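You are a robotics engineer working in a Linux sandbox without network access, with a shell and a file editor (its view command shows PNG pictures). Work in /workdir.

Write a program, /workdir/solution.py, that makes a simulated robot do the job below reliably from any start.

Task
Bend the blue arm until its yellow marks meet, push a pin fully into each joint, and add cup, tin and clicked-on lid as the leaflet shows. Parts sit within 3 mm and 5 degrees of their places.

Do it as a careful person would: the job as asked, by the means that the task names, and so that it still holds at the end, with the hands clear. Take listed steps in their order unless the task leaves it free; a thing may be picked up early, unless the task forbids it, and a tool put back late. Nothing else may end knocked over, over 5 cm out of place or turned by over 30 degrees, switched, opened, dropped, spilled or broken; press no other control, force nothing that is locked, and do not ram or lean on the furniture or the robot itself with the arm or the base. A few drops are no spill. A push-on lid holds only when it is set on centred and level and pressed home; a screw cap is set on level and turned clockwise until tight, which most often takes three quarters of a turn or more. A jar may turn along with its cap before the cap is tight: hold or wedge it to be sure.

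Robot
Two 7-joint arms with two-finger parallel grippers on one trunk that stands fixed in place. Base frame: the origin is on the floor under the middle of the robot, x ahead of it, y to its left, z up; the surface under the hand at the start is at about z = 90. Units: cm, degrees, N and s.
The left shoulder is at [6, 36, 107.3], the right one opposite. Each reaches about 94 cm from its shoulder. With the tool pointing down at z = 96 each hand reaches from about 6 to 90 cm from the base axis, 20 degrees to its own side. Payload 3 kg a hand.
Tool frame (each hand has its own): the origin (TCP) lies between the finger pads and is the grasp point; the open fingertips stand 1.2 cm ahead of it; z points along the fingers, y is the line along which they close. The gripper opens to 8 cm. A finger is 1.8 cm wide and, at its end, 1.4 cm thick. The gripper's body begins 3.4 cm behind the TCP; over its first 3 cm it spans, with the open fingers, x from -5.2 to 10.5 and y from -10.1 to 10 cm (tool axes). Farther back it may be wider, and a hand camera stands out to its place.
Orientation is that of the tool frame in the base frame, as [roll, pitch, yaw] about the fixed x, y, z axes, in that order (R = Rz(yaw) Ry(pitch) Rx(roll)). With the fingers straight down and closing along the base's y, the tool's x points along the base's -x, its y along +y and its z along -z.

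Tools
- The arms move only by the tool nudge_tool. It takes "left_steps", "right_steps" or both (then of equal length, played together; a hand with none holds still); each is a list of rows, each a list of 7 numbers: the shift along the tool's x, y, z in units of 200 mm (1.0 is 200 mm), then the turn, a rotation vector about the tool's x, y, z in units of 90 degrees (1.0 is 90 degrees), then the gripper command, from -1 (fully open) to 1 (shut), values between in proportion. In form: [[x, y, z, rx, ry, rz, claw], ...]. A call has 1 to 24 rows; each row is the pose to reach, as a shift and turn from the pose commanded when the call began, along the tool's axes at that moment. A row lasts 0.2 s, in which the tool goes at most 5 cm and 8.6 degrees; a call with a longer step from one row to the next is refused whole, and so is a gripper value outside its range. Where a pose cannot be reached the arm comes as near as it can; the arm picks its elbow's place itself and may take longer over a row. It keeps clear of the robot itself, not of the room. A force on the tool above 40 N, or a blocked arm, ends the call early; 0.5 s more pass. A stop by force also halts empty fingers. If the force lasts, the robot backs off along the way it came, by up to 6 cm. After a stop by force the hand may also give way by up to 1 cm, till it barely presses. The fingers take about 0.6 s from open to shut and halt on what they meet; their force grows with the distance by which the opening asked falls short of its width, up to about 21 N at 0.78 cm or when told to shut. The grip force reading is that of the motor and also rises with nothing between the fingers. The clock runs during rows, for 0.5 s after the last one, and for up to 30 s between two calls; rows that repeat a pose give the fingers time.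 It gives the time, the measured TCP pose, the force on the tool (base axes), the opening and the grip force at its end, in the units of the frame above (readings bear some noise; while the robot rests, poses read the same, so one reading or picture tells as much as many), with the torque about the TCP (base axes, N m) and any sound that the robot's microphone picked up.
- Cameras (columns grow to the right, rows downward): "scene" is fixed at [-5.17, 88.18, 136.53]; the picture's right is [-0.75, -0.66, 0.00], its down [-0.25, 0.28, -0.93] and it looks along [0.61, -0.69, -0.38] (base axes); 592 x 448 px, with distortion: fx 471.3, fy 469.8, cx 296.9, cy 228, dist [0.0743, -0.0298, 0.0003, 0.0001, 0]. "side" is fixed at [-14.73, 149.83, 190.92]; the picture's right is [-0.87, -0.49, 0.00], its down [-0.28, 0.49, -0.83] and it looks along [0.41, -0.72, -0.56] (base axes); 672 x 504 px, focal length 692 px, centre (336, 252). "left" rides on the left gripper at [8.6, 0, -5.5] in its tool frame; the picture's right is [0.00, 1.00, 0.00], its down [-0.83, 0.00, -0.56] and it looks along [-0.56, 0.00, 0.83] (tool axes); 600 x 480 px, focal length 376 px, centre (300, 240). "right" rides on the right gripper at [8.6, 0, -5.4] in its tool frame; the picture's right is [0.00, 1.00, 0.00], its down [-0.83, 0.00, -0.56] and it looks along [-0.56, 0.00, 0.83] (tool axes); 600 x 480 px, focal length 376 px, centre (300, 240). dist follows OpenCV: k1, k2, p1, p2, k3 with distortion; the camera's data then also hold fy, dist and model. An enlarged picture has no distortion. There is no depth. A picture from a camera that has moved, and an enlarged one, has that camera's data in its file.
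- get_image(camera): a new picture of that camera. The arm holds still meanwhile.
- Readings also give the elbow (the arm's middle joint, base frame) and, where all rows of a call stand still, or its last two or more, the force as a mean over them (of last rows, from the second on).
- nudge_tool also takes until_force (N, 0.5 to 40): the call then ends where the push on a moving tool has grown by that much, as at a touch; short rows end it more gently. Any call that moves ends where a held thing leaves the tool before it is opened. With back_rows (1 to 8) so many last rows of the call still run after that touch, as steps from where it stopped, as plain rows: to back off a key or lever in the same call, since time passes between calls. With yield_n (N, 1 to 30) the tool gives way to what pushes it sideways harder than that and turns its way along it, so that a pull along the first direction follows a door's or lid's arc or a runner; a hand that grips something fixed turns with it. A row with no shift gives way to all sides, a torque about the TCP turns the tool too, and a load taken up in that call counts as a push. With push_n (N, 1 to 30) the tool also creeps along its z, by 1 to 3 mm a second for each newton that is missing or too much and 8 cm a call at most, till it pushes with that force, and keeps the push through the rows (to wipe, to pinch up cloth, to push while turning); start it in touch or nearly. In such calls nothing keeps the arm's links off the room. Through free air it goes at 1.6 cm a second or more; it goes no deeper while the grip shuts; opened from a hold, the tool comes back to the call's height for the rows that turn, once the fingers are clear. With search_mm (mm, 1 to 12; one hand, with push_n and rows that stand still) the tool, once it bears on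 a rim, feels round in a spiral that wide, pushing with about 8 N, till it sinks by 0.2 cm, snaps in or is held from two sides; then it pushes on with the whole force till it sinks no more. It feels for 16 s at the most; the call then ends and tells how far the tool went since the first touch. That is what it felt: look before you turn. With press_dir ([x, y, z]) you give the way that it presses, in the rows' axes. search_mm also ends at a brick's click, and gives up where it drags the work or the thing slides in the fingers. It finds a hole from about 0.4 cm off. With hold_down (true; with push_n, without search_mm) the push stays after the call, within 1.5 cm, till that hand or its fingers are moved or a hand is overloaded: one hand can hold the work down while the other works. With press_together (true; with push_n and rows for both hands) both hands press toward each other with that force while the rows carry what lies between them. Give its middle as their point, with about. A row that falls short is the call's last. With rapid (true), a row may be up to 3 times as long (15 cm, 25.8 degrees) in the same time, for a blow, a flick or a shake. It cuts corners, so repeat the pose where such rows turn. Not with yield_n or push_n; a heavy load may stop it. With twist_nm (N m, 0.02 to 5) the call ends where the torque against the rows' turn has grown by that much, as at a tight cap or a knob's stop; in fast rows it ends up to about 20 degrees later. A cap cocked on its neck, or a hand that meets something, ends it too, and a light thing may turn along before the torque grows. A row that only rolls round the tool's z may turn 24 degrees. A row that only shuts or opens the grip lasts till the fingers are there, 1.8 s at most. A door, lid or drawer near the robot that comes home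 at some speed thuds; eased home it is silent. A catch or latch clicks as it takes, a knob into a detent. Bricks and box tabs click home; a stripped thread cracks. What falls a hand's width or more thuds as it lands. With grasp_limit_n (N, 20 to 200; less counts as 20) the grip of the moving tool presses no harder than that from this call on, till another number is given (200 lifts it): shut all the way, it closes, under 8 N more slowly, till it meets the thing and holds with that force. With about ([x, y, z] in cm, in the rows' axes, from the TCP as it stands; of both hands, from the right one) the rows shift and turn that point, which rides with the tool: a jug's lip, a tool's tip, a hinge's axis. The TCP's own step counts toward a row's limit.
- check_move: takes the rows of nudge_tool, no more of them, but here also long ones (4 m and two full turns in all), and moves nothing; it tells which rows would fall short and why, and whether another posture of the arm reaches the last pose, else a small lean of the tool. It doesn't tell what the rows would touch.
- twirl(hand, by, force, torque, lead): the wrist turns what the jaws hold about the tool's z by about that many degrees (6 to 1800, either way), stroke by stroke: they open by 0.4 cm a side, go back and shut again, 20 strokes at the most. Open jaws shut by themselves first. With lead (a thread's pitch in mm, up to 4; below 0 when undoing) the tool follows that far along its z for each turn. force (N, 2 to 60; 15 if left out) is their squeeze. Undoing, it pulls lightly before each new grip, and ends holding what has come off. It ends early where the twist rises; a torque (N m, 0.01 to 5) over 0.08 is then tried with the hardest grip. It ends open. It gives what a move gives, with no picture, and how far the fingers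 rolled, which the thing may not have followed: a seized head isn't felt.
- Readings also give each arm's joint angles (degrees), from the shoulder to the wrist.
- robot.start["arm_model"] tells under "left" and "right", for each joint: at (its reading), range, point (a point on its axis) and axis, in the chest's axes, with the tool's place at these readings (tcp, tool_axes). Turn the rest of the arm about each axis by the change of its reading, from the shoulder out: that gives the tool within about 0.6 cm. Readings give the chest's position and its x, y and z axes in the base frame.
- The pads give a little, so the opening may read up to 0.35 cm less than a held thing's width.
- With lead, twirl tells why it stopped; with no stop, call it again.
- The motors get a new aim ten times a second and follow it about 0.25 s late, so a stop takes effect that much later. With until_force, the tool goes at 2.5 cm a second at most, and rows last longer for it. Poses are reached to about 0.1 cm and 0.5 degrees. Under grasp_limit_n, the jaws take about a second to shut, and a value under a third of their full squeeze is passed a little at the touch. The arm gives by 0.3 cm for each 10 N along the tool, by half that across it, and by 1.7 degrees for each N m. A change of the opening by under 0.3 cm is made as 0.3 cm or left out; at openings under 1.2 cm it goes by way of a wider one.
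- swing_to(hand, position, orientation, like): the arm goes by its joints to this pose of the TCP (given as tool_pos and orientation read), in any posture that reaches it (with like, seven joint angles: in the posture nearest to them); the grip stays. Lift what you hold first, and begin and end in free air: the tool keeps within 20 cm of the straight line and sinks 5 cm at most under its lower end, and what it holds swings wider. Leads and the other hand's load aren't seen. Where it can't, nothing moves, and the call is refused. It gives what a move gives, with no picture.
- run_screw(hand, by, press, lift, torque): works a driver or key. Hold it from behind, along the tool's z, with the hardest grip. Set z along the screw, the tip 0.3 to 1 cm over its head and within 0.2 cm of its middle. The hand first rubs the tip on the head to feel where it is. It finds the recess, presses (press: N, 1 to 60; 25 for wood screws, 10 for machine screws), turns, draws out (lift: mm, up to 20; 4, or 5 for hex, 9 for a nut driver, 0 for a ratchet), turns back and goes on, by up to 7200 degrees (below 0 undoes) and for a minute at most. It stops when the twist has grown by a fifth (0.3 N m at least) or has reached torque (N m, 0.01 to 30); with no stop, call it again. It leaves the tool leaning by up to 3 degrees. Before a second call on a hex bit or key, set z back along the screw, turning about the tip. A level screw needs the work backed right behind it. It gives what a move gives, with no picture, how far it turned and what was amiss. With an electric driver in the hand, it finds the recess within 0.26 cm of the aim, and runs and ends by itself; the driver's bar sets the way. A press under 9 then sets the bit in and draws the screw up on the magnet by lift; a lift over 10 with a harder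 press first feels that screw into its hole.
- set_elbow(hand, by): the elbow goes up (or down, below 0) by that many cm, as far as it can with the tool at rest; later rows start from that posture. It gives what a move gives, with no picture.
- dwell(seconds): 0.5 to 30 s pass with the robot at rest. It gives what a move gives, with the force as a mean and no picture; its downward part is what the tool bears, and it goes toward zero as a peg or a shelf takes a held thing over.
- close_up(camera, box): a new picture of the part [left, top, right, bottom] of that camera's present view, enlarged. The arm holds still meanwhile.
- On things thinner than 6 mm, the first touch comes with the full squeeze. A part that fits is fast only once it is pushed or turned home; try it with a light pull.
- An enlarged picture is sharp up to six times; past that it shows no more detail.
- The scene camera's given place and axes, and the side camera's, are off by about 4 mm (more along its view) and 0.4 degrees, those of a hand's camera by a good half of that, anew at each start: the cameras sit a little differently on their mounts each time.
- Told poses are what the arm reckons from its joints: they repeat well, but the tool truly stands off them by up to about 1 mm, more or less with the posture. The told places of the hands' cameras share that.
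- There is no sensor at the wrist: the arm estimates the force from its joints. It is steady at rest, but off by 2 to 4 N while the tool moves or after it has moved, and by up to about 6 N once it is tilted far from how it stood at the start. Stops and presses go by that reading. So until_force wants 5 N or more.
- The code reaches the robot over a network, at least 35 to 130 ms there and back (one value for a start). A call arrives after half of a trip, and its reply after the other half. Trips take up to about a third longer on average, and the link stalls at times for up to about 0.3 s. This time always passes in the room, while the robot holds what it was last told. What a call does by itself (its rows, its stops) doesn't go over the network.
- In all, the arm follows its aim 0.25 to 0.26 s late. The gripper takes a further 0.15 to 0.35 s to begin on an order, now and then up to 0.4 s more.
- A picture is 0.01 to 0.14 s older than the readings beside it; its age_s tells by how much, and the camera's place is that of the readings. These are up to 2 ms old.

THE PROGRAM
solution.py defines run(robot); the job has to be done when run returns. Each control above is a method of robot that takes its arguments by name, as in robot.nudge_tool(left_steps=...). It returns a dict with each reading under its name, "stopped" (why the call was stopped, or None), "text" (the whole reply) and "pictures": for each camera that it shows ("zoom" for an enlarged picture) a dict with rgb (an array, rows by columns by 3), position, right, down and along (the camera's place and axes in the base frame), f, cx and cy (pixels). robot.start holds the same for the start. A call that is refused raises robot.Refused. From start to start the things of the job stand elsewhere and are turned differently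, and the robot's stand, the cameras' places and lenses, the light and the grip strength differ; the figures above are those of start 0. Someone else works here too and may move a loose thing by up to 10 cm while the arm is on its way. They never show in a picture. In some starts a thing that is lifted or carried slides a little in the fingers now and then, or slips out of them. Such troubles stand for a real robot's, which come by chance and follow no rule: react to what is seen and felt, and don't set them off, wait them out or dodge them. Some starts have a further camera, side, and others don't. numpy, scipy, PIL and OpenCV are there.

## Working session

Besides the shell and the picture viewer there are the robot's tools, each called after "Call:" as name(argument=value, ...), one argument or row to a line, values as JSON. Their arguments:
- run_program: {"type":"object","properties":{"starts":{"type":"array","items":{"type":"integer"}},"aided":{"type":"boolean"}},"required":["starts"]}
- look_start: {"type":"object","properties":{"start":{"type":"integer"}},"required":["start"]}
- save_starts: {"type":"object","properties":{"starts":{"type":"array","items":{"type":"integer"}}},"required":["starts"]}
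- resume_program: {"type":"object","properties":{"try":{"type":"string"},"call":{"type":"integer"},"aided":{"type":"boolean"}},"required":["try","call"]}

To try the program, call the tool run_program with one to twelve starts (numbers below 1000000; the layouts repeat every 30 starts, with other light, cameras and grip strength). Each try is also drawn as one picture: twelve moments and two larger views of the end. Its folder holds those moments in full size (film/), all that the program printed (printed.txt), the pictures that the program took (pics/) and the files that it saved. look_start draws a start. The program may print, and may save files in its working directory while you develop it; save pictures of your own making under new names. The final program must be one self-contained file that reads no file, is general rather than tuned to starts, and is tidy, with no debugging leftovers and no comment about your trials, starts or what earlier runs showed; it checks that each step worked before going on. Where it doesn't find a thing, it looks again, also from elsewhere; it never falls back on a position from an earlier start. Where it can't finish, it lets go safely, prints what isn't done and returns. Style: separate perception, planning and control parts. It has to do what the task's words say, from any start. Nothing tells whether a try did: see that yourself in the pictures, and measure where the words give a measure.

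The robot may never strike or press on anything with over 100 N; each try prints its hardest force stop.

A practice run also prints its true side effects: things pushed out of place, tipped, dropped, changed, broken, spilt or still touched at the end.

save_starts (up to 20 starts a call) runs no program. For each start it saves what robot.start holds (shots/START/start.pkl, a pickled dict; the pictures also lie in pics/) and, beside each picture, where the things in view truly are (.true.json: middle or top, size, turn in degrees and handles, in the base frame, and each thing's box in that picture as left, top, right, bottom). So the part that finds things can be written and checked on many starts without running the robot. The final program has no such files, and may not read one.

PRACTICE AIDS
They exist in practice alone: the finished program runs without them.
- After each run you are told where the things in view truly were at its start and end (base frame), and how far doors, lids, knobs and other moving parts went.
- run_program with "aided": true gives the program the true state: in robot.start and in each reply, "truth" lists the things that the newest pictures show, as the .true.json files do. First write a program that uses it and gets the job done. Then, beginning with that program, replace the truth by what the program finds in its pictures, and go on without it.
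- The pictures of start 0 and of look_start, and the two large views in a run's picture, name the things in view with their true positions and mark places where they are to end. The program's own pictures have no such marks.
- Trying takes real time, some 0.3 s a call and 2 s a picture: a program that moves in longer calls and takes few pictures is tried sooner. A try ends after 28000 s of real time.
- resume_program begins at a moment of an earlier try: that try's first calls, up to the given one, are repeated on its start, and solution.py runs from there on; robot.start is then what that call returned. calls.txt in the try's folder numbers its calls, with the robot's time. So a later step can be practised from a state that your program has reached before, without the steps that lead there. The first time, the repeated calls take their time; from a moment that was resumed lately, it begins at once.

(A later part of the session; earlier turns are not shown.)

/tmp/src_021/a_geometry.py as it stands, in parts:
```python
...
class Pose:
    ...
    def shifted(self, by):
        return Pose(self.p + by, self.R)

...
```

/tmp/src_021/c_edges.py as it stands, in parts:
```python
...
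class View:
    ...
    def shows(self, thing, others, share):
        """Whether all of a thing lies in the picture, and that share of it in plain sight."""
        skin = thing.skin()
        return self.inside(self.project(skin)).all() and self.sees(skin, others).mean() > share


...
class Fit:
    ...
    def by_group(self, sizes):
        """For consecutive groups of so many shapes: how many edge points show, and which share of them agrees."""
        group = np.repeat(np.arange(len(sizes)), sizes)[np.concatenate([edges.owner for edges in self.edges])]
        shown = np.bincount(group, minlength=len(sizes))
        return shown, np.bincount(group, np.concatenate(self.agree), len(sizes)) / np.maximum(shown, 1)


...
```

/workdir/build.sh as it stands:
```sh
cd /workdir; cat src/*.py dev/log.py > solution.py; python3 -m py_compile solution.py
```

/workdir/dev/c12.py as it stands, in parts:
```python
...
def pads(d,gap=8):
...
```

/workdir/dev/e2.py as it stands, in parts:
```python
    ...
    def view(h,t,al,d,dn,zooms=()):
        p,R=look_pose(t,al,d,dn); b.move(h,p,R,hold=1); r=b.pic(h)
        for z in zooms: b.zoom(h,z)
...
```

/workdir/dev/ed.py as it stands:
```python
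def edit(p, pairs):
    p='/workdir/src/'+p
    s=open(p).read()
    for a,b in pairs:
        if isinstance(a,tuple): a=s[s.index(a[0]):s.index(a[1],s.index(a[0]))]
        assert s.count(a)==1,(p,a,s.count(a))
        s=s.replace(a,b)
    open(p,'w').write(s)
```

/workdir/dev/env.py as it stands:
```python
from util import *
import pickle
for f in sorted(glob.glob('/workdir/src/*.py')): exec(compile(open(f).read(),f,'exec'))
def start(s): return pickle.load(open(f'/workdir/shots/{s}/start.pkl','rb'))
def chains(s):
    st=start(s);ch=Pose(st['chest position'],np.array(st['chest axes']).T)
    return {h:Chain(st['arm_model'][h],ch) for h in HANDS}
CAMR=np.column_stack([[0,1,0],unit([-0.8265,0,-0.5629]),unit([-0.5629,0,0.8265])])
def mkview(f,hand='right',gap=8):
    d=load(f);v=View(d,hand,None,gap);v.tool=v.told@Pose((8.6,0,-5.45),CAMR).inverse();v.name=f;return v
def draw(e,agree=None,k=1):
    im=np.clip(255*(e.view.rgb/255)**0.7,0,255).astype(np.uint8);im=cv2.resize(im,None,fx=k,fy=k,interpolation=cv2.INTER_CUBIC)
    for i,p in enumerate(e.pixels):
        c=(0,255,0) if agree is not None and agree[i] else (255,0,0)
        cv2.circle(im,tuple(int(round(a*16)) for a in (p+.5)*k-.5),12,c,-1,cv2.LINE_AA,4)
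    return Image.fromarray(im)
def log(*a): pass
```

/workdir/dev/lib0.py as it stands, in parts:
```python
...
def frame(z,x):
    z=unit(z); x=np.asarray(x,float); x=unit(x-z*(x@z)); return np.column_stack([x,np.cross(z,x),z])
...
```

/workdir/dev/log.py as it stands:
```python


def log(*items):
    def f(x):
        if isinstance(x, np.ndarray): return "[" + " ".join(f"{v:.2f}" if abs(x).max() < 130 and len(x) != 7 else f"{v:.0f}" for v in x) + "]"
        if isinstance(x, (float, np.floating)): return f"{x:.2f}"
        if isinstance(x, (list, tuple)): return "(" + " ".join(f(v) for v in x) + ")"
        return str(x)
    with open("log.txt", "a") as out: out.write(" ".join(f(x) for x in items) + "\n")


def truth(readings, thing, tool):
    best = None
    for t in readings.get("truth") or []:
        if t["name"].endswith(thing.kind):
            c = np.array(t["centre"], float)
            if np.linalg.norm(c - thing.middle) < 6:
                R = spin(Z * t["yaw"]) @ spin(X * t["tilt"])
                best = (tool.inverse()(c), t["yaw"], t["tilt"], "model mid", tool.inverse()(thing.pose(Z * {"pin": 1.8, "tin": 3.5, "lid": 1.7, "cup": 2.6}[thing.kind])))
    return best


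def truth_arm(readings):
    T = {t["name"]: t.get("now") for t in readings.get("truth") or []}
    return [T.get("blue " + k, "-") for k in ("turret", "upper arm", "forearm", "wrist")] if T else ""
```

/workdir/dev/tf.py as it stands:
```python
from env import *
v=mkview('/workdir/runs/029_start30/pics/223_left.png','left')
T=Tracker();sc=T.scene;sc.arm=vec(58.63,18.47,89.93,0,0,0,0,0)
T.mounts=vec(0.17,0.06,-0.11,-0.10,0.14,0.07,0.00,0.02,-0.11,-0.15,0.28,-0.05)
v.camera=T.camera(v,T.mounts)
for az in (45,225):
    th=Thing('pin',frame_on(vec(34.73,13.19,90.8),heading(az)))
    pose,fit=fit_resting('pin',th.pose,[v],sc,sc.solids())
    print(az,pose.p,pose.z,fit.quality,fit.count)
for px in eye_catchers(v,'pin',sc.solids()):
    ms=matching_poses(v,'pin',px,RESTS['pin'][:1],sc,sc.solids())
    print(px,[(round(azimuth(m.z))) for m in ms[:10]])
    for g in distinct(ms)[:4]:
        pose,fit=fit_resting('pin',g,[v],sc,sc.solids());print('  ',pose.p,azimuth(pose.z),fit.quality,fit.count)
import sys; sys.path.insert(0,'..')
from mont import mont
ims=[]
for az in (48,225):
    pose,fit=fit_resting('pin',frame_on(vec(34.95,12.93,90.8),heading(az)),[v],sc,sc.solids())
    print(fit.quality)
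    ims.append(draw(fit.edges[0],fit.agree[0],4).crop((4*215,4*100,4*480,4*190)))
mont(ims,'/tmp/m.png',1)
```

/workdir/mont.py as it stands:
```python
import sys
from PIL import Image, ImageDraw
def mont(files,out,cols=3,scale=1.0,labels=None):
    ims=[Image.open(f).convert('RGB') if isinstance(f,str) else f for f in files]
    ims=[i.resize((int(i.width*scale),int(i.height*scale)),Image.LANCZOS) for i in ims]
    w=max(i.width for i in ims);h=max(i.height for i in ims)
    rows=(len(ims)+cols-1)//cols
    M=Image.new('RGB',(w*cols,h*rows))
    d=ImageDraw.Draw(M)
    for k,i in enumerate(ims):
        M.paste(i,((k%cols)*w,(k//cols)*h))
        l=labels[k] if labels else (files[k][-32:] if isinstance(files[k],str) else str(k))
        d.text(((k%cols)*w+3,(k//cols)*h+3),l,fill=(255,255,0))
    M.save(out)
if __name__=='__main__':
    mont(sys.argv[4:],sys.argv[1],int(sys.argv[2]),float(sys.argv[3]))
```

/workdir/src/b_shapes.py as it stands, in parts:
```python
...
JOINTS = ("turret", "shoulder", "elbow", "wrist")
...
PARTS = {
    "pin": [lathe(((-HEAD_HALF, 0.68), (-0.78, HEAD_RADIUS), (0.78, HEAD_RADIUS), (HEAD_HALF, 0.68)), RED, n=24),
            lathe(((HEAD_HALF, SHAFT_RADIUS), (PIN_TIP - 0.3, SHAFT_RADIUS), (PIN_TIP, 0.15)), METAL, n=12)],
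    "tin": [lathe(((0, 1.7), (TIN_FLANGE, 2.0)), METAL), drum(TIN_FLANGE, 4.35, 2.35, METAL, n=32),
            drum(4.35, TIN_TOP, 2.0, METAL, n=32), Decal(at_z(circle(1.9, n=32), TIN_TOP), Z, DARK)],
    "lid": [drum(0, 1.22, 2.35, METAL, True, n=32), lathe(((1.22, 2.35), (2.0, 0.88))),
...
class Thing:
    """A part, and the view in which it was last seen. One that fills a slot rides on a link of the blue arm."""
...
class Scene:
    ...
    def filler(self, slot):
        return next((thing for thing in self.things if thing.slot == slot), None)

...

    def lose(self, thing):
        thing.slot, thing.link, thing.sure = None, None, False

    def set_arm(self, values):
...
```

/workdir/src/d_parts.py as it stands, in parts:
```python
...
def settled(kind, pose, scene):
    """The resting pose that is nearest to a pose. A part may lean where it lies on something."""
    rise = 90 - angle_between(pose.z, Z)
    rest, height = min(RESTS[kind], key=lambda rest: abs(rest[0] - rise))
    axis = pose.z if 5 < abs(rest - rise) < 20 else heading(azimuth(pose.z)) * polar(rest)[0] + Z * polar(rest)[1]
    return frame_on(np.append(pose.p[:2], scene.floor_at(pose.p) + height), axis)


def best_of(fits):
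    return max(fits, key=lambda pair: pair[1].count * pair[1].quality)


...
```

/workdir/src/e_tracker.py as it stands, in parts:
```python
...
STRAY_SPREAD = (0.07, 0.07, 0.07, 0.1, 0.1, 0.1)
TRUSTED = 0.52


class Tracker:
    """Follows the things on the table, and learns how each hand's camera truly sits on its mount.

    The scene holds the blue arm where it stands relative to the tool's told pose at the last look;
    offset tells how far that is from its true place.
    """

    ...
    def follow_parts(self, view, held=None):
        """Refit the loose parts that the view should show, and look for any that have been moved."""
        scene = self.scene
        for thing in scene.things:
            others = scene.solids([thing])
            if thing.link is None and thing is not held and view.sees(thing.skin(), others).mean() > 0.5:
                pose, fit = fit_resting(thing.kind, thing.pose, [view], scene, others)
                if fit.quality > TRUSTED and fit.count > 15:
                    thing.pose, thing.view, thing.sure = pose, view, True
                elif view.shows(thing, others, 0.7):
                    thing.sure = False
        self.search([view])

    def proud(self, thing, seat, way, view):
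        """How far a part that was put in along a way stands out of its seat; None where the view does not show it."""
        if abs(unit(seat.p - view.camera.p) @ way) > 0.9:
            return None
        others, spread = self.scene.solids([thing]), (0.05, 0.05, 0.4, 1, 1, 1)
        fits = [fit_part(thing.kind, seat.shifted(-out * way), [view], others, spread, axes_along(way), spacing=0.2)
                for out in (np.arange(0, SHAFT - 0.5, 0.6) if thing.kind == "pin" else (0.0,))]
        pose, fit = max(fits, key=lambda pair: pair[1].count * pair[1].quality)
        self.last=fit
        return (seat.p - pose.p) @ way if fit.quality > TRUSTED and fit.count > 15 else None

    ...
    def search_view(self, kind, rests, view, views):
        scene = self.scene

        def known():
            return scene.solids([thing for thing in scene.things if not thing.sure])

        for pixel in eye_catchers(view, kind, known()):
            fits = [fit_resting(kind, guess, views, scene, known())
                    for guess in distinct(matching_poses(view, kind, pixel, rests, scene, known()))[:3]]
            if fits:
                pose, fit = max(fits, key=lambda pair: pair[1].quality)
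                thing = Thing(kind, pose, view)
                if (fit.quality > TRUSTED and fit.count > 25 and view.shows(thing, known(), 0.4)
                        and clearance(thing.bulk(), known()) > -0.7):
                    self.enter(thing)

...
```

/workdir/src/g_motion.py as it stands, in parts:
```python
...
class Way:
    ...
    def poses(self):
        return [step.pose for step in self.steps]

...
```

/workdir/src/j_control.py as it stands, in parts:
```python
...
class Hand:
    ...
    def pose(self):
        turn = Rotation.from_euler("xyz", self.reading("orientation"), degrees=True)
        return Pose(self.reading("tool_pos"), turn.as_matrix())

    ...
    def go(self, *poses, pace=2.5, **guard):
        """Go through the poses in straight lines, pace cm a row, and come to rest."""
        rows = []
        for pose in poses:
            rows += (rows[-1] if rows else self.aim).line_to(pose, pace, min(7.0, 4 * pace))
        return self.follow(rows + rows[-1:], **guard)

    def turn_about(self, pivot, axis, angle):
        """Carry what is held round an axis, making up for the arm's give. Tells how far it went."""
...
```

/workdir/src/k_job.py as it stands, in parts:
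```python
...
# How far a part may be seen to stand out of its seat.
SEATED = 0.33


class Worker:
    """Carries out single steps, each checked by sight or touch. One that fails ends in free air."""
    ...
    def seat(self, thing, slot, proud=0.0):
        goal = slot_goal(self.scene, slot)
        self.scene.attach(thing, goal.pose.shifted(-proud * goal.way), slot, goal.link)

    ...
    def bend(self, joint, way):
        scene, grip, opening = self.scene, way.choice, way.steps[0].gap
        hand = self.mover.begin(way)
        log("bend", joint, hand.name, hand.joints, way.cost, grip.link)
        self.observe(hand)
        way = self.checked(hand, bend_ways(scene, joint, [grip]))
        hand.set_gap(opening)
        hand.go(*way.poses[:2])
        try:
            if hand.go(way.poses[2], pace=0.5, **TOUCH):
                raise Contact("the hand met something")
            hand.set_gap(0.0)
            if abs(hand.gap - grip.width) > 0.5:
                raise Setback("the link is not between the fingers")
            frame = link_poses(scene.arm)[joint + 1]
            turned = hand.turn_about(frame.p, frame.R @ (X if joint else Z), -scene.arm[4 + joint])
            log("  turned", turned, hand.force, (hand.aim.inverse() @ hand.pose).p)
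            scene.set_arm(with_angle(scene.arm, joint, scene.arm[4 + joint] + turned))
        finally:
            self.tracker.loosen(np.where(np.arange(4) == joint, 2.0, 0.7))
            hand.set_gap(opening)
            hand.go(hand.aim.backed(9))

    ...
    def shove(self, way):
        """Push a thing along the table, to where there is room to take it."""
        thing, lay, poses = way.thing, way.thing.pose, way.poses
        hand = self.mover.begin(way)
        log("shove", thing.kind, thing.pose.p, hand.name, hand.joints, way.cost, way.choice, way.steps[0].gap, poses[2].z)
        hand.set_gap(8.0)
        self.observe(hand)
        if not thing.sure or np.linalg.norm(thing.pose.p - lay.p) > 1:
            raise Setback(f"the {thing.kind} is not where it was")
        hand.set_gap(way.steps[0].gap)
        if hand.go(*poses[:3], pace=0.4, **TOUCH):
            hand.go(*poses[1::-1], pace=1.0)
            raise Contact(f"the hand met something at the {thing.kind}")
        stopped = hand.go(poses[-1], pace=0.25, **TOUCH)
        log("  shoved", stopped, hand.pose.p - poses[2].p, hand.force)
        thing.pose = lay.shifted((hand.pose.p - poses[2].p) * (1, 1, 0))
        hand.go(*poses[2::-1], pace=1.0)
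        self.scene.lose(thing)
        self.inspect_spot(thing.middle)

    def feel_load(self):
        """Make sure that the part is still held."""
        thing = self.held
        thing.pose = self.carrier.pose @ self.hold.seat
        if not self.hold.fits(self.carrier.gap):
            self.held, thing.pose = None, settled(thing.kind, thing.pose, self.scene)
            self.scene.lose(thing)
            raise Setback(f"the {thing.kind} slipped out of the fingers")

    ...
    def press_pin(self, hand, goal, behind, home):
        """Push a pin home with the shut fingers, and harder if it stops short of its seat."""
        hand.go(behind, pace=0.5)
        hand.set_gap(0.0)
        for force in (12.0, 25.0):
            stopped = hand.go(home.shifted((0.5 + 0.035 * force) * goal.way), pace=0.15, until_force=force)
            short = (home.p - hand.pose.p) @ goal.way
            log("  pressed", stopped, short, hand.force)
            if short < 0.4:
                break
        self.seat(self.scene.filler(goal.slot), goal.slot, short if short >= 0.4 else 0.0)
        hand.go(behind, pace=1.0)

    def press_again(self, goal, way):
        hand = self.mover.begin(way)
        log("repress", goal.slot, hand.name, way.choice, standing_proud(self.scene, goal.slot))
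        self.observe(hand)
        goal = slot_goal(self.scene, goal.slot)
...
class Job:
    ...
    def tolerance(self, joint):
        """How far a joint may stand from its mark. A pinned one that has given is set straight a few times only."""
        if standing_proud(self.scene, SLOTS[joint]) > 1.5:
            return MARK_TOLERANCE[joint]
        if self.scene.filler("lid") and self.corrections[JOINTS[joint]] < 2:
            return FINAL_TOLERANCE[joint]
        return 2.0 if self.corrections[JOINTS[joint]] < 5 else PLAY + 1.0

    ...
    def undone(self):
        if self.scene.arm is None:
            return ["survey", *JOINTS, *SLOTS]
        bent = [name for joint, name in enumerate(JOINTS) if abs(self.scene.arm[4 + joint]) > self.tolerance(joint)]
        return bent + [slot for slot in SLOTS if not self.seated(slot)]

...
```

```bash
cd /workdir/dev; python3 - <<'E'
from ed import edit
edit('e_tracker.py',[('''TRUSTED = 0.52

''','''TRUSTED = 0.52


def convincing(kind, fit, count):
    """Whether a fit shows a loose part. A pin's head alone does not tell which way round it lies."""
    shown, shares = fit.by_group([1] * len(PARTS[kind]))
    return fit.quality > TRUSTED and fit.count > count and (kind != "pin" or shown[1] < 15 or shares[1] > 0.3)

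'''),
('''                if fit.quality > TRUSTED and fit.count > 15:
                    thing.pose, thing.view, thing.sure = pose, view, True''','''                if convincing(thing.kind, fit, 15):
                    thing.pose, thing.view, thing.sure = pose, view, True'''),
('''        pose, fit = max(fits, key=lambda pair: pair[1].count * pair[1].quality)
        self.last=fit
        return (seat''','''        pose, fit = best_of(fits)
        self.last=fit
        return (seat'''),
('''                pose, fit = max(fits, key=lambda pair: pair[1].quality)
                thing = Thing(kind, pose, view)
                if (fit.quality > TRUSTED and fit.count > 25 and view.shows(thing, known(), 0.4)
''','''                pose, fit = best_of(fits)
                thing = Thing(kind, pose, view)
                if (convincing(kind, fit, 25) and view.shows(thing, known(), 0.4)
''')])
edit('k_job.py',[('''            log("  pressed", stopped, short, hand.force)
            if short < 0.4:
                break
        self.seat(self.scene.filler(goal.slot), goal.slot, short if short >= 0.4 else 0.0)
        hand.go(behind, pace=1.0)
''','''            log("  pressed", stopped, short, hand.force)
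            if short < 0.4:
                break
        pin = self.scene.filler(goal.slot)
        if stopped or short > -0.6:
            self.seat(pin, goal.slot, short if short >= 0.4 else 0.0)
        else:
            self.scene.lose(pin, settled(pin.kind, pin.pose, self.scene))
        hand.go(behind, pace=1.0)
'''),
('''            self.held, thing.pose = None, settled(thing.kind, thing.pose, self.scene)
            self.scene.lose(thing)
''','''            self.held = None
            self.scene.lose(thing, settled(thing.kind, thing.pose, self.scene))
'''),
('''        thing.pose = lay.shifted((hand.pose.p - poses[2].p) * (1, 1, 0))
        hand.go(*poses[2::-1], pace=1.0)
        self.scene.lose(thing)
''','''        self.scene.lose(thing, lay.shifted((hand.pose.p - poses[2].p) * (1, 1, 0)))
        hand.go(*poses[2::-1], pace=1.0)
'''),
('''        bent = [name for joint, name in enumerate(JOINTS) if abs(self.scene.arm[4 + joint]) > self.tolerance(joint)]
''','''        order = (1, 2, 3, 0) if self.scene.filler("lid") else (0, 1, 2, 3)
        bent = [JOINTS[joint] for joint in order if abs(self.scene.arm[4 + joint]) > self.tolerance(joint)]
'''),
('''            turned = hand.turn_about(frame.p, frame.R @ (X if joint else Z), -scene.arm[4 + joint])
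''','''            angle = scene.arm[4 + joint]
            spring = np.sign(angle) * SPRING_BACK * (joint == 0 and abs(angle) < 2)
            turned = hand.turn_about(frame.p, frame.R @ (X if joint else Z), -angle - spring) + spring
'''),
('''SEATED = 0.33
''','''SEATED = 0.33
# How much of a small turn of the turret goes into the give of the links and pads.
SPRING_BACK = 0.25
''')])
edit('b_shapes.py',[('''    def lose(self, thing):
        thing.slot, thing.link, thing.sure = None, None, False
''','''    def lose(self, thing, guess):
        thing.pose, thing.slot, thing.link, thing.sure = guess, None, None, False
''')])
E
grep -n "\.lose(" ../src/*.py; cat ../src/d_find.py | head -110
```

```text
../src/k_job.py:179:        self.scene.lose(thing, lay.shifted((hand.pose.p - poses[2].p) * (1, 1, 0)))
../src/k_job.py:189:            self.scene.lose(thing, settled(thing.kind, thing.pose, self.scene))
../src/k_job.py:270:            self.scene.lose(pin, settled(pin.kind, pin.pose, self.scene))


# --------------------------------------------------------------------------
# Perception: finding the blue arm, the pin holder and the leaflet
# --------------------------------------------------------------------------

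# The part of the table that is searched, and the size of a cell in its maps.
AREA_X, AREA_Y, CELL = (26.0, 95.0), (-75.0, 75.0), 0.5


def table_cells(height, cell=CELL):
    xs, ys = np.meshgrid(np.arange(*AREA_X, cell), np.arange(*AREA_Y, cell))
    return np.dstack([xs, ys, np.full(xs.shape, height)])


def blueness(view):
    return np.clip((tinted(view.rgb, BLUE) - 0.2) / 0.3, 0, 1)


def darkness(view):
    light = tinted(view.rgb, (0, 0, 1))
    return np.clip((np.percentile(light, 65) - light) / 0.8, 0, 1)


def hull(views, quality, height, hiders=()):
    """A map at some height of how much of a quality each cell has in the view that shows the least of it."""
    maps = [view.at(np.where(view.mask(hiders), np.nan, quality(view)).astype(np.float32), table_cells(height))
            for view in views]
    return np.nan_to_num(np.fmin.reduce(maps), nan=0.3)


def standing_out(field, outline, turn):
    """For each cell, by how much the field is higher within an outline placed there than just outside."""
    half = math.ceil((np.linalg.norm(outline, axis=1).max() + 2) / CELL)
    inner = np.zeros((2 * half + 1,) * 2, np.uint8)
    corners = outline @ spin(Z * turn)[:2, :2].T / CELL + half
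    cv2.fillConvexPoly(inner, (16 * corners).round().astype(np.int32), 1, shift=4)
    outer = cv2.dilate(inner, np.ones((7, 7))) - inner
    inner -= cv2.erode(inner, np.ones((9, 9)))
    return cv2.filter2D(field.astype(np.float32), -1, inner / inner.sum() - outer / outer.sum())


def best_cell(scores):
    """The score, place and turn of the best cell among maps for several turns."""
    turn = max(scores, key=lambda turn: scores[turn].max())
    return scores[turn].max(), table_cells(TABLE).reshape(-1, 3)[scores[turn].argmax()], turn


def find_base(views):
    """The place and yaw of the blue arm's base, or None."""
    disc = standing_out(hull(views, blueness, TABLE + BASE_TOP - 0.5), circle(7.4), 0)
    plate = hull(views, darkness, TABLE + PLATE_TOP / 2)
    score, place, yaw = best_cell({turn: 2 * disc + standing_out(plate, rectangle(*PLATE), turn)
                                   for turn in range(-180, 180, 3)})
    return np.append(place, yaw) if score > 1.0 else None


def find_angle(views, values, joint, others):
    """A joint's angle, tried from all over its range. The joints before it have to be known."""
    def link(angle):
        frame = link_poses(with_angle(values, joint, angle[0]))[joint + 1]
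        return [(item, frame) for item in LINKS[joint + 1]]

    hiders = blue_arm(values, joint + 1) + list(others)
    fits = [fit_edges(views, link, [angle], np.eye(1) * 8.0 ** 2, (1.2, 0.6, 0.3), None, hiders, 0.6, 0.15)
            for angle in np.arange(*JOINT_RANGES[joint], 8.0) + 4]
    return max(fits, key=lambda fit: fit.count * fit.quality).values[0]


def find_holder(views, others):
    dark = hull(views, darkness, TABLE + 3, others)
    score, place, turn = best_cell({turn: standing_out(dark, HOLDER.corners[:4, :2], turn)
                                    for turn in range(0, 180, 3)})
    return Pose(place, spin(Z * turn)) if score > 0.4 else None


def find_leaflet(views, others):
    """The leaflet's frame, or None. Its print is the same in several views where they meet its face."""
    prints = []
    for view in views:
        light = tinted(view.rgb, (0.5, 0.5, 0))
        detail = cv2.GaussianBlur(light, (0, 0), 3) - cv2.GaussianBlur(light, (0, 0), 10)
        covered = cv2.dilate(view.mask(others).astype(np.uint8), np.ones((15, 15)))
        prints.append(np.where(covered, np.nan, np.clip(detail / 0.1, -1, 1)).astype(np.float32))
    across, window = np.arange(-90.0, 90.0), np.ones(round(LEAFLET_WIDTH))

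    def face(plane):
        frame = Pose(vec(0, 20, TABLE) + plane[0] * heading(plane[1]), spin(Z * plane[1]))
        sheet = frame(np.linspace(0.02, 0.9, 22)[:, None, None] * LEAFLET_RISE + across[:, None] * Y)
        return frame, np.array([view.at(image, sheet) for view, image in zip(views, prints)])

    def likeness(plane):
        seen = np.nan_to_num(face(plane)[1])
        return np.convolve((seen.sum(0) ** 2 - (seen ** 2).sum(0)).mean(0), window, "same")

    plane = (0, 0)
    for distances, turns in ((np.arange(55, 100), range(-36, 37, 3)), ((-0.5, 0, 0.5), range(-2, 3))):
        plane = max(((plane[0] + d, plane[1] + t) for d in distances for t in turns),
                    key=lambda plane: likeness(plane).max())
    alike, (frame, seen) = likeness(plane), face(plane)
    printed = np.nansum(np.abs(seen) - 0.35, (0, 1)) / np.maximum(20, np.isfinite(seen).sum((0, 1)))
    middle = np.where(alike > 0.6 * alike.max(), np.convolve(printed, window, "same"), -np.inf).argmax()
    return frame.shifted(frame.R[:, 1] * across[middle]) if alike.max() > 8 else None
```

```bash
cd /workdir; sh build.sh; python3 -c "import solution"; cd dev; python3 tf.py 2>&1 | head -8
```

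```text
45 [34.98368757 12.93444191 90.8       ] [0.71922639 0.69477579 0.        ] 0.8888888888888888 64
225 [34.97420749 12.92687067 90.8       ] [-0.67859994 -0.73450808  0.        ] 0.6027397260273972 44
[352 143] [48, 36, 60, 24, -132, -144, -156, 72, -120, 12]
   [34.98035336 12.93555377 90.8       ] 44.46093936316878 0.8194444444444444 59
   [34.96693934 12.92692234 90.8       ] -133.1431480333588 0.6027397260273972 44
   [35.05316195 12.92487292 90.8       ] 33.83740651712667 0.7236842105263158 55
   [34.9967705  13.04891212 90.8       ] 178.02477088360138 0.2714285714285714 19
0.8194444444444444
```

Call:
run_program(
  starts=[30,33,31,35,36,37],
  aided=true,
)

```text
start 30: the program ran to its end; ended at 914 s after 425 calls; force stops 0; side effects: none; picture: runs/030_start30/film.png
truly, at the start (base frame, cm): red locking pin middle [48.0, 55.5, 90.8], turned 44.0 degrees; red locking pin middle [64.1, 44.1, 90.8], turned 178.0 degrees; red locking pin middle [59.4, 33.7, 90.8], turned 0.0 degrees; red locking pin middle [50.5, -4.6, 90.8], turned -49.0 degrees; small shaker tin middle [46.9, -13.7, 93.5], turned -75.0 degrees; small orange cup middle [44.6, -31.4, 92.6], turned 42.0 degrees; small shaker lid middle [55.5, -18.7, 91.7], turned 108.0 degrees; blue wrist middle [70.9, -5.6, 105.1], turned to 45.0 degrees (shut -45.0, open 75.0); blue forearm middle [69.1, 2.4, 108.7], turned to -60.0 degrees (shut -90.0, open 15.0); pin holder middle [55.0, 41.0, 92.0], turned -90.0 degrees; blue upper arm middle [60.6, 12.4, 105.8], turned to 30.0 degrees (shut -30.0, open 45.0); blue turret middle [59.0, 18.8, 96.9], turned to 30.0 degrees (shut -45.0, open 60.0); leaflet middle [79.7, 41.4, 103.3], turned -98.0 degrees
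truly, at the end (base frame, cm): red locking pin middle [57.1, 18.8, 102.4], turned -92.0 degrees; red locking pin middle [57.2, 13.2, 118.2], turned -89.0 degrees; red locking pin middle [57.1, 4.7, 106.8], turned 91.0 degrees; red locking pin middle [55.6, 23.2, 94.1], turned 56.0 degrees; small shaker tin middle [57.1, -2.0, 104.8], turned -24.0 degrees; small orange cup middle [52.7, 5.1, 93.4], turned 132.0 degrees; small shaker lid middle [57.1, -2.0, 109.2], turned 144.0 degrees; pin holder middle [55.0, 41.0, 92.0], turned -90.0 degrees
truly, parts that move: blue wrist turns from -45 (shut) to 75 (open) degrees: 45 at the start, -0.6 to 45.1 on the way, 0 at the end; blue forearm turns from -90 (shut) to 15 (open) degrees: -60 at the start, -60 to 4.6 on the way, 0.4 at the end; blue upper arm turns from -30 (shut) to 45 (open) degrees: 30 at the start, 0 to 30.2 on the way, 0.3 at the end; blue turret turns from -45 (shut) to 60 (open) degrees: 30 at the start, -0.1 to 30.5 on the way, 0.1 at the end
Turret pin: the pin did not go in.
Done.

start 33: the program ran to its end; ended at 907 s after 407 calls; force stops 0; side effects: none; picture: runs/030_start33/film.png
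truly, at the start (base frame, cm): red locking pin middle [73.7, 28.6, 90.8], turned -174.0 degrees; red locking pin middle [48.6, 18.3, 90.8], turned 79.0 degrees; red locking pin middle [44.2, 9.8, 90.8], turned 156.0 degrees; red locking pin middle [46.1, -17.1, 90.8], turned -25.0 degrees; small shaker tin middle [69.4, -26.6, 93.5], turned 73.0 degrees; small orange cup middle [56.7, -36.3, 92.6], turned 1.0 degrees; small shaker lid middle [48.2, -37.7, 91.7], turned 13.0 degrees; blue forearm middle [74.1, -12.6, 108.7], turned to -60.0 degrees (shut -90.0, open 15.0); blue wrist middle [75.9, -20.6, 105.1], turned to 45.0 degrees (shut -45.0, open 75.0); blue upper arm middle [65.6, -2.6, 105.8], turned to 30.0 degrees (shut -30.0, open 45.0); blue turret middle [64.0, 3.8, 96.9], turned to 30.0 degrees (shut -45.0, open 60.0); pin holder middle [60.0, 26.0, 92.0], turned -90.0 degrees
truly, at the end (base frame, cm): red locking pin middle [62.2, -10.4, 106.9], turned -92.0 degrees; red locking pin middle [60.6, 8.2, 94.1], turned 79.0 degrees; red locking pin middle [62.2, -1.6, 118.3], turned -91.0 degrees; red locking pin middle [62.1, 3.8, 102.3], turned 91.0 degrees; small shaker tin middle [62.5, -17.0, 105.1], turned 136.0 degrees; small orange cup middle [57.8, -10.0, 93.4], turned -59.0 degrees; small shaker lid middle [62.5, -17.0, 109.5], turned 44.0 degrees
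truly, parts that move: blue forearm turns from -90 (shut) to 15 (open) degrees: -60 at the start, -60 to 4.6 on the way, -0.1 at the end; blue wrist turns from -45 (shut) to 75 (open) degrees: 45 at the start, -0.3 to 45 on the way, -0.3 at the end; blue upper arm turns from -30 (shut) to 45 (open) degrees: 30 at the start, -0.3 to 30.4 on the way, -0.2 at the end; blue turret turns from -45 (shut) to 60 (open) degrees: 30 at the start, -0.1 to 30.1 on the way, 0.4 at the end
Turret pin: the pin is not where it was.
Turret pin: the pin did not go in.
Done.

start 31: the program ran to its end; ended at 731 s after 338 calls; force stops 0; side effects: none; picture: runs/030_start31/film.png
truly, at the start (base frame, cm): red locking pin middle [49.3, 34.1, 90.8], turned -120.0 degrees; red locking pin middle [66.8, 23.2, 90.8], turned 108.0 degrees; red locking pin middle [45.9, 44.4, 90.8], turned 107.0 degrees; red locking pin middle [57.0, 49.9, 90.8], turned -131.0 degrees; small shaker tin middle [50.2, -27.0, 93.5], turned 150.0 degrees; small orange cup middle [58.2, -44.5, 92.6], turned -43.0 degrees; small shaker lid middle [62.9, -25.0, 91.7], turned 82.0 degrees; blue forearm middle [74.1, -7.6, 108.7], turned to -60.0 degrees (shut -90.0, open 15.0); blue upper arm middle [65.6, 2.4, 105.8], turned to 30.0 degrees (shut -30.0, open 45.0); pin holder middle [60.0, 31.0, 92.0], turned -90.0 degrees; blue wrist middle [75.9, -15.6, 105.1], turned to 45.0 degrees (shut -45.0, open 75.0); blue turret middle [64.0, 8.8, 96.9], turned to 30.0 degrees (shut -45.0, open 60.0); leaflet middle [87.7, 25.7, 103.3], turned -83.0 degrees
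truly, at the end (base frame, cm): red locking pin middle [62.1, 3.2, 118.2], turned -91.0 degrees; red locking pin middle [62.1, -5.4, 106.7], turned -90.0 degrees; red locking pin middle [62.1, 8.8, 102.4], turned -92.0 degrees; red locking pin middle [60.6, 13.2, 94.1], turned 33.0 degrees; small shaker tin middle [62.2, -12.1, 104.7], turned -165.0 degrees; small orange cup middle [57.7, -4.9, 93.4], turned -58.0 degrees; small shaker lid middle [62.2, -12.2, 109.1], turned 93.0 degrees
truly, parts that move: blue forearm turns from -90 (shut) to 15 (open) degrees: -60 at the start, -60 to 4.5 on the way, 0.2 at the end; blue upper arm turns from -30 (shut) to 45 (open) degrees: 30 at the start, 0.1 to 30.2 on the way, 0.6 at the end; blue wrist turns from -45 (shut) to 75 (open) degrees: 45 at the start, -0.6 to 45 on the way, 0.1 at the end; blue turret turns from -45 (shut) to 60 (open) degrees: 30 at the start, -0.3 to 30.5 on the way, -0.1 at the end
Done.

start 35: the program ran to its end; ended at 953 s after 441 calls; force stops 0; side effects: none; picture: runs/030_start35/film.png
truly, at the start (base frame, cm): red locking pin middle [71.1, 10.8, 90.8], turned 107.0 degrees; red locking pin middle [52.4, 7.6, 91.1], turned 163.0 degrees; red locking pin middle [42.3, -4.2, 90.8], turned 35.0 degrees; red locking pin middle [70.2, 20.0, 90.8], turned 55.0 degrees; small shaker tin middle [65.9, -29.9, 93.5], turned 95.0 degrees; small orange cup middle [56.6, -40.3, 92.6], turned -55.0 degrees; small shaker lid middle [65.9, -38.6, 91.7], turned 166.0 degrees; blue upper arm middle [60.6, -7.6, 105.8], turned to 30.0 degrees (shut -30.0, open 45.0); blue wrist middle [70.9, -25.6, 105.1], turned to 45.0 degrees (shut -45.0, open 75.0); blue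 forearm middle [69.1, -17.6, 108.7], turned to -60.0 degrees (shut -90.0, open 15.0); blue turret middle [59.0, -1.2, 96.9], turned to 30.0 degrees (shut -45.0, open 60.0); pin holder middle [55.0, 21.0, 92.0], turned -90.0 degrees; leaflet middle [88.0, 14.3, 103.3], turned -84.0 degrees
truly, at the end (base frame, cm): red locking pin middle [57.1, -1.2, 102.3], turned -91.0 degrees; red locking pin middle [57.2, -15.3, 106.9], turned -89.0 degrees; red locking pin middle [57.1, -6.6, 118.2], turned -88.0 degrees; red locking pin middle [55.6, 3.2, 94.1], turned 33.0 degrees; small shaker tin middle [57.4, -22.1, 105.2], turned 66.0 degrees; small orange cup middle [52.7, -14.9, 93.4], turned -115.0 degrees; small shaker lid middle [57.4, -22.0, 109.6], turned 176.0 degrees
truly, parts that move: blue upper arm turns from -30 (shut) to 45 (open) degrees: 30 at the start, -0.3 to 30 on the way, -0.1 at the end; blue wrist turns from -45 (shut) to 75 (open) degrees: 45 at the start, -0.9 to 45.1 on the way, -0.9 at the end; blue forearm turns from -90 (shut) to 15 (open) degrees: -60 at the start, -60 to 4.6 on the way, -0.1 at the end; blue turret turns from -45 (shut) to 60 (open) degrees: 30 at the start, -0.2 to 30.2 on the way, 0.1 at the end
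Tin: the tin is not where it was.
Done.

start 36: the program ran to its end; ended at 927 s after 416 calls; force stops 0; side effects: none; picture: runs/030_start36/film.png
truly, at the start (base frame, cm): red locking pin middle [44.0, 1.0, 90.8], turned -57.0 degrees; red locking pin middle [37.7, 16.7, 90.8], turned 137.0 degrees; red locking pin middle [73.6, -0.4, 90.8], turned 167.0 degrees; red locking pin middle [46.2, -10.3, 90.8], turned 42.0 degrees; small shaker tin middle [67.6, -49.1, 93.5], turned 66.0 degrees; small orange cup middle [50.4, -33.0, 92.6], turned -144.0 degrees; small shaker lid middle [71.6, -36.9, 91.7], turned -157.0 degrees; blue upper arm middle [65.6, -7.6, 105.8], turned to 30.0 degrees (shut -30.0, open 45.0); blue turret middle [64.0, -1.2, 96.9], turned to 30.0 degrees (shut -45.0, open 60.0); pin holder middle [60.0, 21.0, 92.0], turned -90.0 degrees; blue forearm middle [74.1, -17.6, 108.7], turned to -60.0 degrees (shut -90.0, open 15.0); leaflet middle [90.1, 20.7, 103.3], turned -82.0 degrees; blue wrist middle [75.9, -25.6, 105.1], turned to 45.0 degrees (shut -45.0, open 75.0)
truly, at the end (base frame, cm): red locking pin middle [60.6, 3.2, 94.1], turned 56.0 degrees; red locking pin middle [62.1, -1.2, 102.3], turned -91.0 degrees; red locking pin middle [62.1, -15.3, 106.9], turned 97.0 degrees; red locking pin middle [62.1, -6.7, 118.2], turned -90.0 degrees; small shaker tin middle [62.2, -22.1, 105.0], turned 111.0 degrees; small orange cup middle [57.8, -15.0, 93.4], turned -114.0 degrees; small shaker lid middle [62.2, -22.1, 109.4], turned -144.0 degrees
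truly, parts that move: blue upper arm turns from -30 (shut) to 45 (open) degrees: 30 at the start, -0.2 to 30.1 on the way, -0 at the end; blue turret turns from -45 (shut) to 60 (open) degrees: 30 at the start, -0 to 30.5 on the way, -0 at the end; blue forearm turns from -90 (shut) to 15 (open) degrees: -60 at the start, -60 to 4.6 on the way, 0.1 at the end; blue wrist turns from -45 (shut) to 75 (open) degrees: 45 at the start, -0.8 to 45.1 on the way, -0.1 at the end
Done.

start 37: the program ran to its end; ended at 769 s after 343 calls; force stops 0; side effects: none; picture: runs/030_start37/film.png
truly, at the start (base frame, cm): red locking pin middle [46.7, 6.1, 90.8], turned -21.0 degrees; red locking pin middle [61.9, 16.4, 90.8], turned 80.0 degrees; red locking pin middle [60.4, 40.9, 90.8], turned 69.0 degrees; red locking pin middle [41.7, 31.5, 90.8], turned -53.0 degrees; small shaker tin middle [60.2, -25.8, 93.5], turned -130.0 degrees; small orange cup middle [66.8, -41.0, 92.6], turned -48.0 degrees; small shaker lid middle [70.8, -31.9, 91.7], turned -55.0 degrees; blue forearm middle [74.1, -12.6, 108.7], turned to -60.0 degrees (shut -90.0, open 15.0); blue wrist middle [75.9, -20.6, 105.1], turned to 45.0 degrees (shut -45.0, open 75.0); pin holder middle [62.0, 26.0, 92.0], turned -81.0 degrees; blue upper arm middle [65.6, -2.6, 105.8], turned to 30.0 degrees (shut -30.0, open 45.0); leaflet middle [83.1, 28.0, 103.3], turned -81.0 degrees; blue turret middle [64.0, 3.8, 96.9], turned to 30.0 degrees (shut -45.0, open 60.0)
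truly, at the end (base frame, cm): red locking pin middle [62.1, 3.8, 102.4], turned -90.0 degrees; red locking pin middle [62.2, -10.3, 106.8], turned -90.0 degrees; red locking pin middle [62.2, -1.7, 118.2], turned -89.0 degrees; red locking pin middle [60.6, 8.2, 94.1], turned 55.0 degrees; small shaker tin middle [62.3, -17.1, 105.0], turned -129.0 degrees; small orange cup middle [57.8, -10.0, 93.4], turned -93.0 degrees; small shaker lid middle [62.3, -17.1, 109.4], turned -39.0 degrees
truly, parts that move: blue forearm turns from -90 (shut) to 15 (open) degrees: -60 at the start, -60 to 4.6 on the way, 0.2 at the end; blue wrist turns from -45 (shut) to 75 (open) degrees: 45 at the start, -0.8 to 45.1 on the way, -0.5 at the end; blue upper arm turns from -30 (shut) to 45 (open) degrees: 30 at the start, -0 to 30.3 on the way, 0.1 at the end; blue turret turns from -45 (shut) to 60 (open) degrees: 30 at the start, -0.2 to 30.2 on the way, 0.4 at the end
Lid: the lid is not where it was.
Done.
```

```bash
cd /workdir; for s in 30 33; do grep -B12 -A14 "SETBACK the pin did not go in" runs/030_start$s/log.txt | grep "^place\|held\|  in \|felt\|SETBACK\|look" | cut -c1-170 | sed -E 's/\] [-0-9 ]+ \(\)/]/'; echo; done; grep -h -A9 "^place pin.* 95\.[0-9]*\]$" runs/0{28,29,30}*/log.txt | grep "^place\|  in \|felt" | cut -c1-90 | sed -E 's/\[(-?[0-9]+ ){6}-?[0-9]+\] //' | paste -sd' ' | sed 's/place/\nplace/g'
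```

```text
  look True [58.60 18.54 89.95 0.03 0.13 -0.26 -0.03 0.34] (0.30 0.00 -0.10 0.50)
  held 1.00 64 ([0.09 -0.01 0.80] [-0.97 0.00 0.25]) true ([-1.59 0.07 1.21] -49.00 90 model mid [-1.70 -0.00 1.19])
place pin [63 53 11 59 -81 96 -66] 2.28 (210 1 1.00) [55.68 23.17 95.85]
  look True [58.51 18.47 90.00 0.02 0.25 -0.25 0.00 0.40] (0.30 0.00 -0.10 0.50)
  held 1.00 67 ([0.11 0.04 0.83] [-0.97 0.00 0.25]) true ([-1.58 0.03 1.24] 61.00 0 model mid [-1.65 -0.01 1.26])
  look True [58.50 18.48 90.00 0.02 0.28 -0.25 0.01 0.41] (0.30 0.00 -0.10 0.50)
  held 1.00 77 ([0.10 0.04 0.82] [-0.99 0.00 0.17]) true ([-1.51 -0.00 1.24] 61.00 1 model mid [-1.63 0.04 1.28])
  in True 2.49 [-1.40 -1.90 2.00] [55.55 23.15 95.90]
  felt 1.32 [-0.37 0.23 1.32] [1.00 -2.90 2.80]
SETBACK the pin did not go in
place pin [65 54 7 59 -83 97 -65] 2.48 (210 1 1.00) [55.55 23.15 95.90]
  look True [58.51 18.48 90.00 0.02 0.13 -0.04 -0.01 0.46] (-0.00 0.10 -0.00 0.30)
  held 1.00 63 ([0.12 0.02 0.84] [-0.96 0.00 0.27]) true ([-1.54 0.04 1.33] 61.00 7 model mid [-1.68 0.05 1.11])
  look True [58.53 18.48 89.97 0.02 0.13 -0.08 0.02 0.45] (-0.00 0.10 -0.00 0.30)
  held 1.00 73 ([0.12 0.00 0.84] [-0.98 -0.01 0.21]) true ([-1.54 0.00 1.25] 61.00 0 model mid [-1.61 0.03 1.33])
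  in True 2.52 [-0.40 -1.30 1.90] [55.60 23.16 95.87]
  felt 1.14 [-0.30 0.26 1.14] [-0.10 -2.90 2.70]
  look True [58.55 18.53 89.94 0.02 -0.13 -0.09 0.26 0.15] (-0.10 0.20 0.10 0.10)

  look True [63.47 3.53 89.99 0.10 0.73 -0.09 0.04 1.03] (0.90 -0.10 -0.00 1.20)
  held 1.00 68 ([0.05 -0.09 0.75] [-0.97 -0.00 0.25]) true ([-1.62 -0.03 1.18] 156.00 90 model mid [-1.70 -0.00 1.19])
place pin [48 42 16 78 -79 101 -57] 1.97 (225 1 1.00) [60.69 8.29 95.95]
  look True [63.52 3.59 90.06 0.11 0.85 -0.07 0.03 1.27] (0.90 -0.10 -0.00 1.20)
  held 0.98 65 ([0.04 -0.08 0.74] [-0.97 -0.00 0.26]) true ([-1.62 0.05 1.22] 51.00 2 model mid [-1.69 -0.10 1.20])
  look True [63.53 3.58 90.04 0.12 0.87 -0.10 0.02 1.33] (0.90 -0.10 -0.00 1.20)
  held 0.97 75 ([0.06 -0.11 0.76] [-0.98 -0.00 0.18]) true ([-1.60 -0.03 1.25] 51.00 1 model mid [-1.69 -0.09 1.21])
  in True 2.50 [1.90 -1.90 3.40] [60.53 8.22 95.94]
  felt 2.03 [-0.42 0.33 2.03] [-3.30 -5.50 9.50]
SETBACK the pin did not go in
place pin [37 58 42 52 -25 77 -68] 1.04 (0 0 0.00) [46.27 31.73 90.80]
  look False [63.53 3.58 90.04 0.12 0.87 -0.10 0.02 1.33] (-0.10 0.10 0.10 -)
  held 0.60 50 ([-0.08 -0.11 0.58] [-1.00 -0.01 -0.07]) true ([-1.24 -0.02 1.86] 49.00 64 model mid [-1.72 -0.11 1.07])
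  look False [63.53 3.58 90.04 0.12 0.87 -0.10 0.02 1.33] (-0.10 0.10 - -)
  held 0.34 22 None true ([-1.20 0.01 1.90] 49.00 64 model mid [-1.88 -0.12 0.46])
  in False 0.37 [0.10 -1.30 6.40] [46.27 31.73 90.80]
  look False [63.53 3.58 90.04 0.12 0.87 -0.10 0.02 1.33] (-0.10 0.10 0.10 -)
  look True [63.47 3.49 90.15 0.10 0.11 0.24 -0.81 1.28] (-0.10 0.10 0.10 0.30)


place pin 5.25 (210 1 2.00) [55.61 23.14 95.91]   in False 0.02 [4.90 -0.30 -0.20] [55.48 23.12 95.83] 
place pin 1.88 (225 1 1.00) [55.72 3.19 95.98]   in False 0.04 [3.00 0.70 -1.70] [55.63 3.09 95.91] 
place pin 1.92 (225 1 1.00) [60.66 3.22 95.87]   in False -0.01 [-1.60 4.10 0.00] [60.52 3.24 95.82] 
place pin 1.95 (240 1 1.00) [60.62 8.19 95.94]   in False -0.03 [0.00 -2.10 4.10] [60.58 8.22 95.92] 
place pin 2.43 (210 1 1.00) [55.70 23.19 95.85]   in True 2.53 [-1.10 -2.90 2.20] [55.58 23.18 95.89]   felt 1.52 [-0.51 0.40 1.52] [-0.80 -2.10 4.40] 
place pin 2.65 (210 1 1.00) [55.58 23.18 95.89]   in True 2.49 [-0.30 -3.50 2.30] [55.61 23.19 95.88]   felt 1.35 [-0.42 0.34 1.35] [-0.10 -2.90 1.90] 
place pin 1.55 (210 1 1.00) [55.61 23.19 95.88]   in False 0.29 [-1.60 -2.00 6.60] [55.62 23.19 95.85] 
place pin 2.43 (225 1 1.00) [60.64 13.17 95.89]   in True 2.51 [2.00 -2.90 -5.80] [60.48 13.10 95.83]   felt 1.24 [-0.24 0.36 1.24] [3.60 -3.90 -5.10] 
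place pin 2.29 (225 1 1.00) [60.66 8.25 95.90]   in False -0.04 [2.20 -0.10 3.30] [60.55 8.21 95.91] 
place pin 1.89 (225 1 1.00) [60.63 28.25 95.83]   in True 2.58 [-1.10 -2.00 0.30] [60.63 28.18 95.87]   felt 1.23 [-0.20 0.35 1.23] [-1.20 -0.80 2.10] 
place pin 1.89 (210 1 1.00) [55.66 18.14 95.89]   in False 0.05 [-1.10 1.50 -1.50] [55.63 18.07 95.94] 
place pin 2.65 (225 1 1.00) [55.62 23.16 95.84]   in False 0.03 [-3.50 -4.20 5.20] [55.52 23.22 95.87] 
place pin 1.97 (225 1 1.00) [55.61 3.14 95.88]   in False -0.03 [2.20 1.30 -2.50] [55.63 3.05 95.92] 
place pin 2.53 (225 1 1.00) [55.67 8.25 95.93]   in False 0.02 [3.70 1.50 1.50] [55.56 8.21 95.92] 
place pin 2.28 (210 1 1.00) [55.68 23.17 95.85]   in True 2.49 [-1.40 -1.90 2.00] [55.55 23.15 95.90]   felt 1.32 [-0.37 0.23 1.32] [1.00 -2.90 2.80] 
place pin 2.48 (210 1 1.00) [55.55 23.15 95.90]   in True 2.52 [-0.40 -1.30 1.90] [55.60 23.16 95.87]   felt 1.14 [-0.30 0.26 1.14] [-0.10 -2.90 2.70] 
place pin 2.22 (225 1 1.00) [60.70 13.14 95.93]   in False 0.02 [6.20 -1.50 0.70] [60.57 13.00 95.91] 
place pin 1.97 (225 1 1.00) [60.69 8.29 95.95]   in True 2.50 [1.90 -1.90 3.40] [60.53 8.22 95.94]   felt 2.03 [-0.42 0.33 2.03] [-3.30 -5.50 9.50] 
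place pin 3.67 (210 1 2.00) [60.65 8.27 95.90]   in False 0.02 [-0.40 0.20 5.80] [60.62 8.28 95.96] 
place pin 1.89 (225 1 1.00) [55.67 3.24 95.90]   in False 0.00 [-2.50 1.10 0.30] [55.57 3.11 95.87] 
place pin 2.03 (210 1 1.00) [60.64 3.18 95.93]   in False 0.01 [-1.10 -0.50 1.60] [60.64 3.04 96.02] 
place pin 1.90 (225 1 1.00) [60.68 8.20 95.86]   in False 0.00 [-0.50 3.40 -0.10] [60.65 8.06 95.92]
```

```bash
cd /workdir; A=$(ls runs/030_start30/pics/*zoom.png | sed -n '2,3p'); B=$(ls runs/030_start33/pics/*zoom.png | sed -n '2,3p'); C=$(ls runs/030_start36/pics/*zoom.png | sed -n '2,3p'); set -- $A $B $C; python3 mont.py /tmp/m.png 3 0.7 $1 $3 $5 $2 $4 $6
```

```text
(no output)
```

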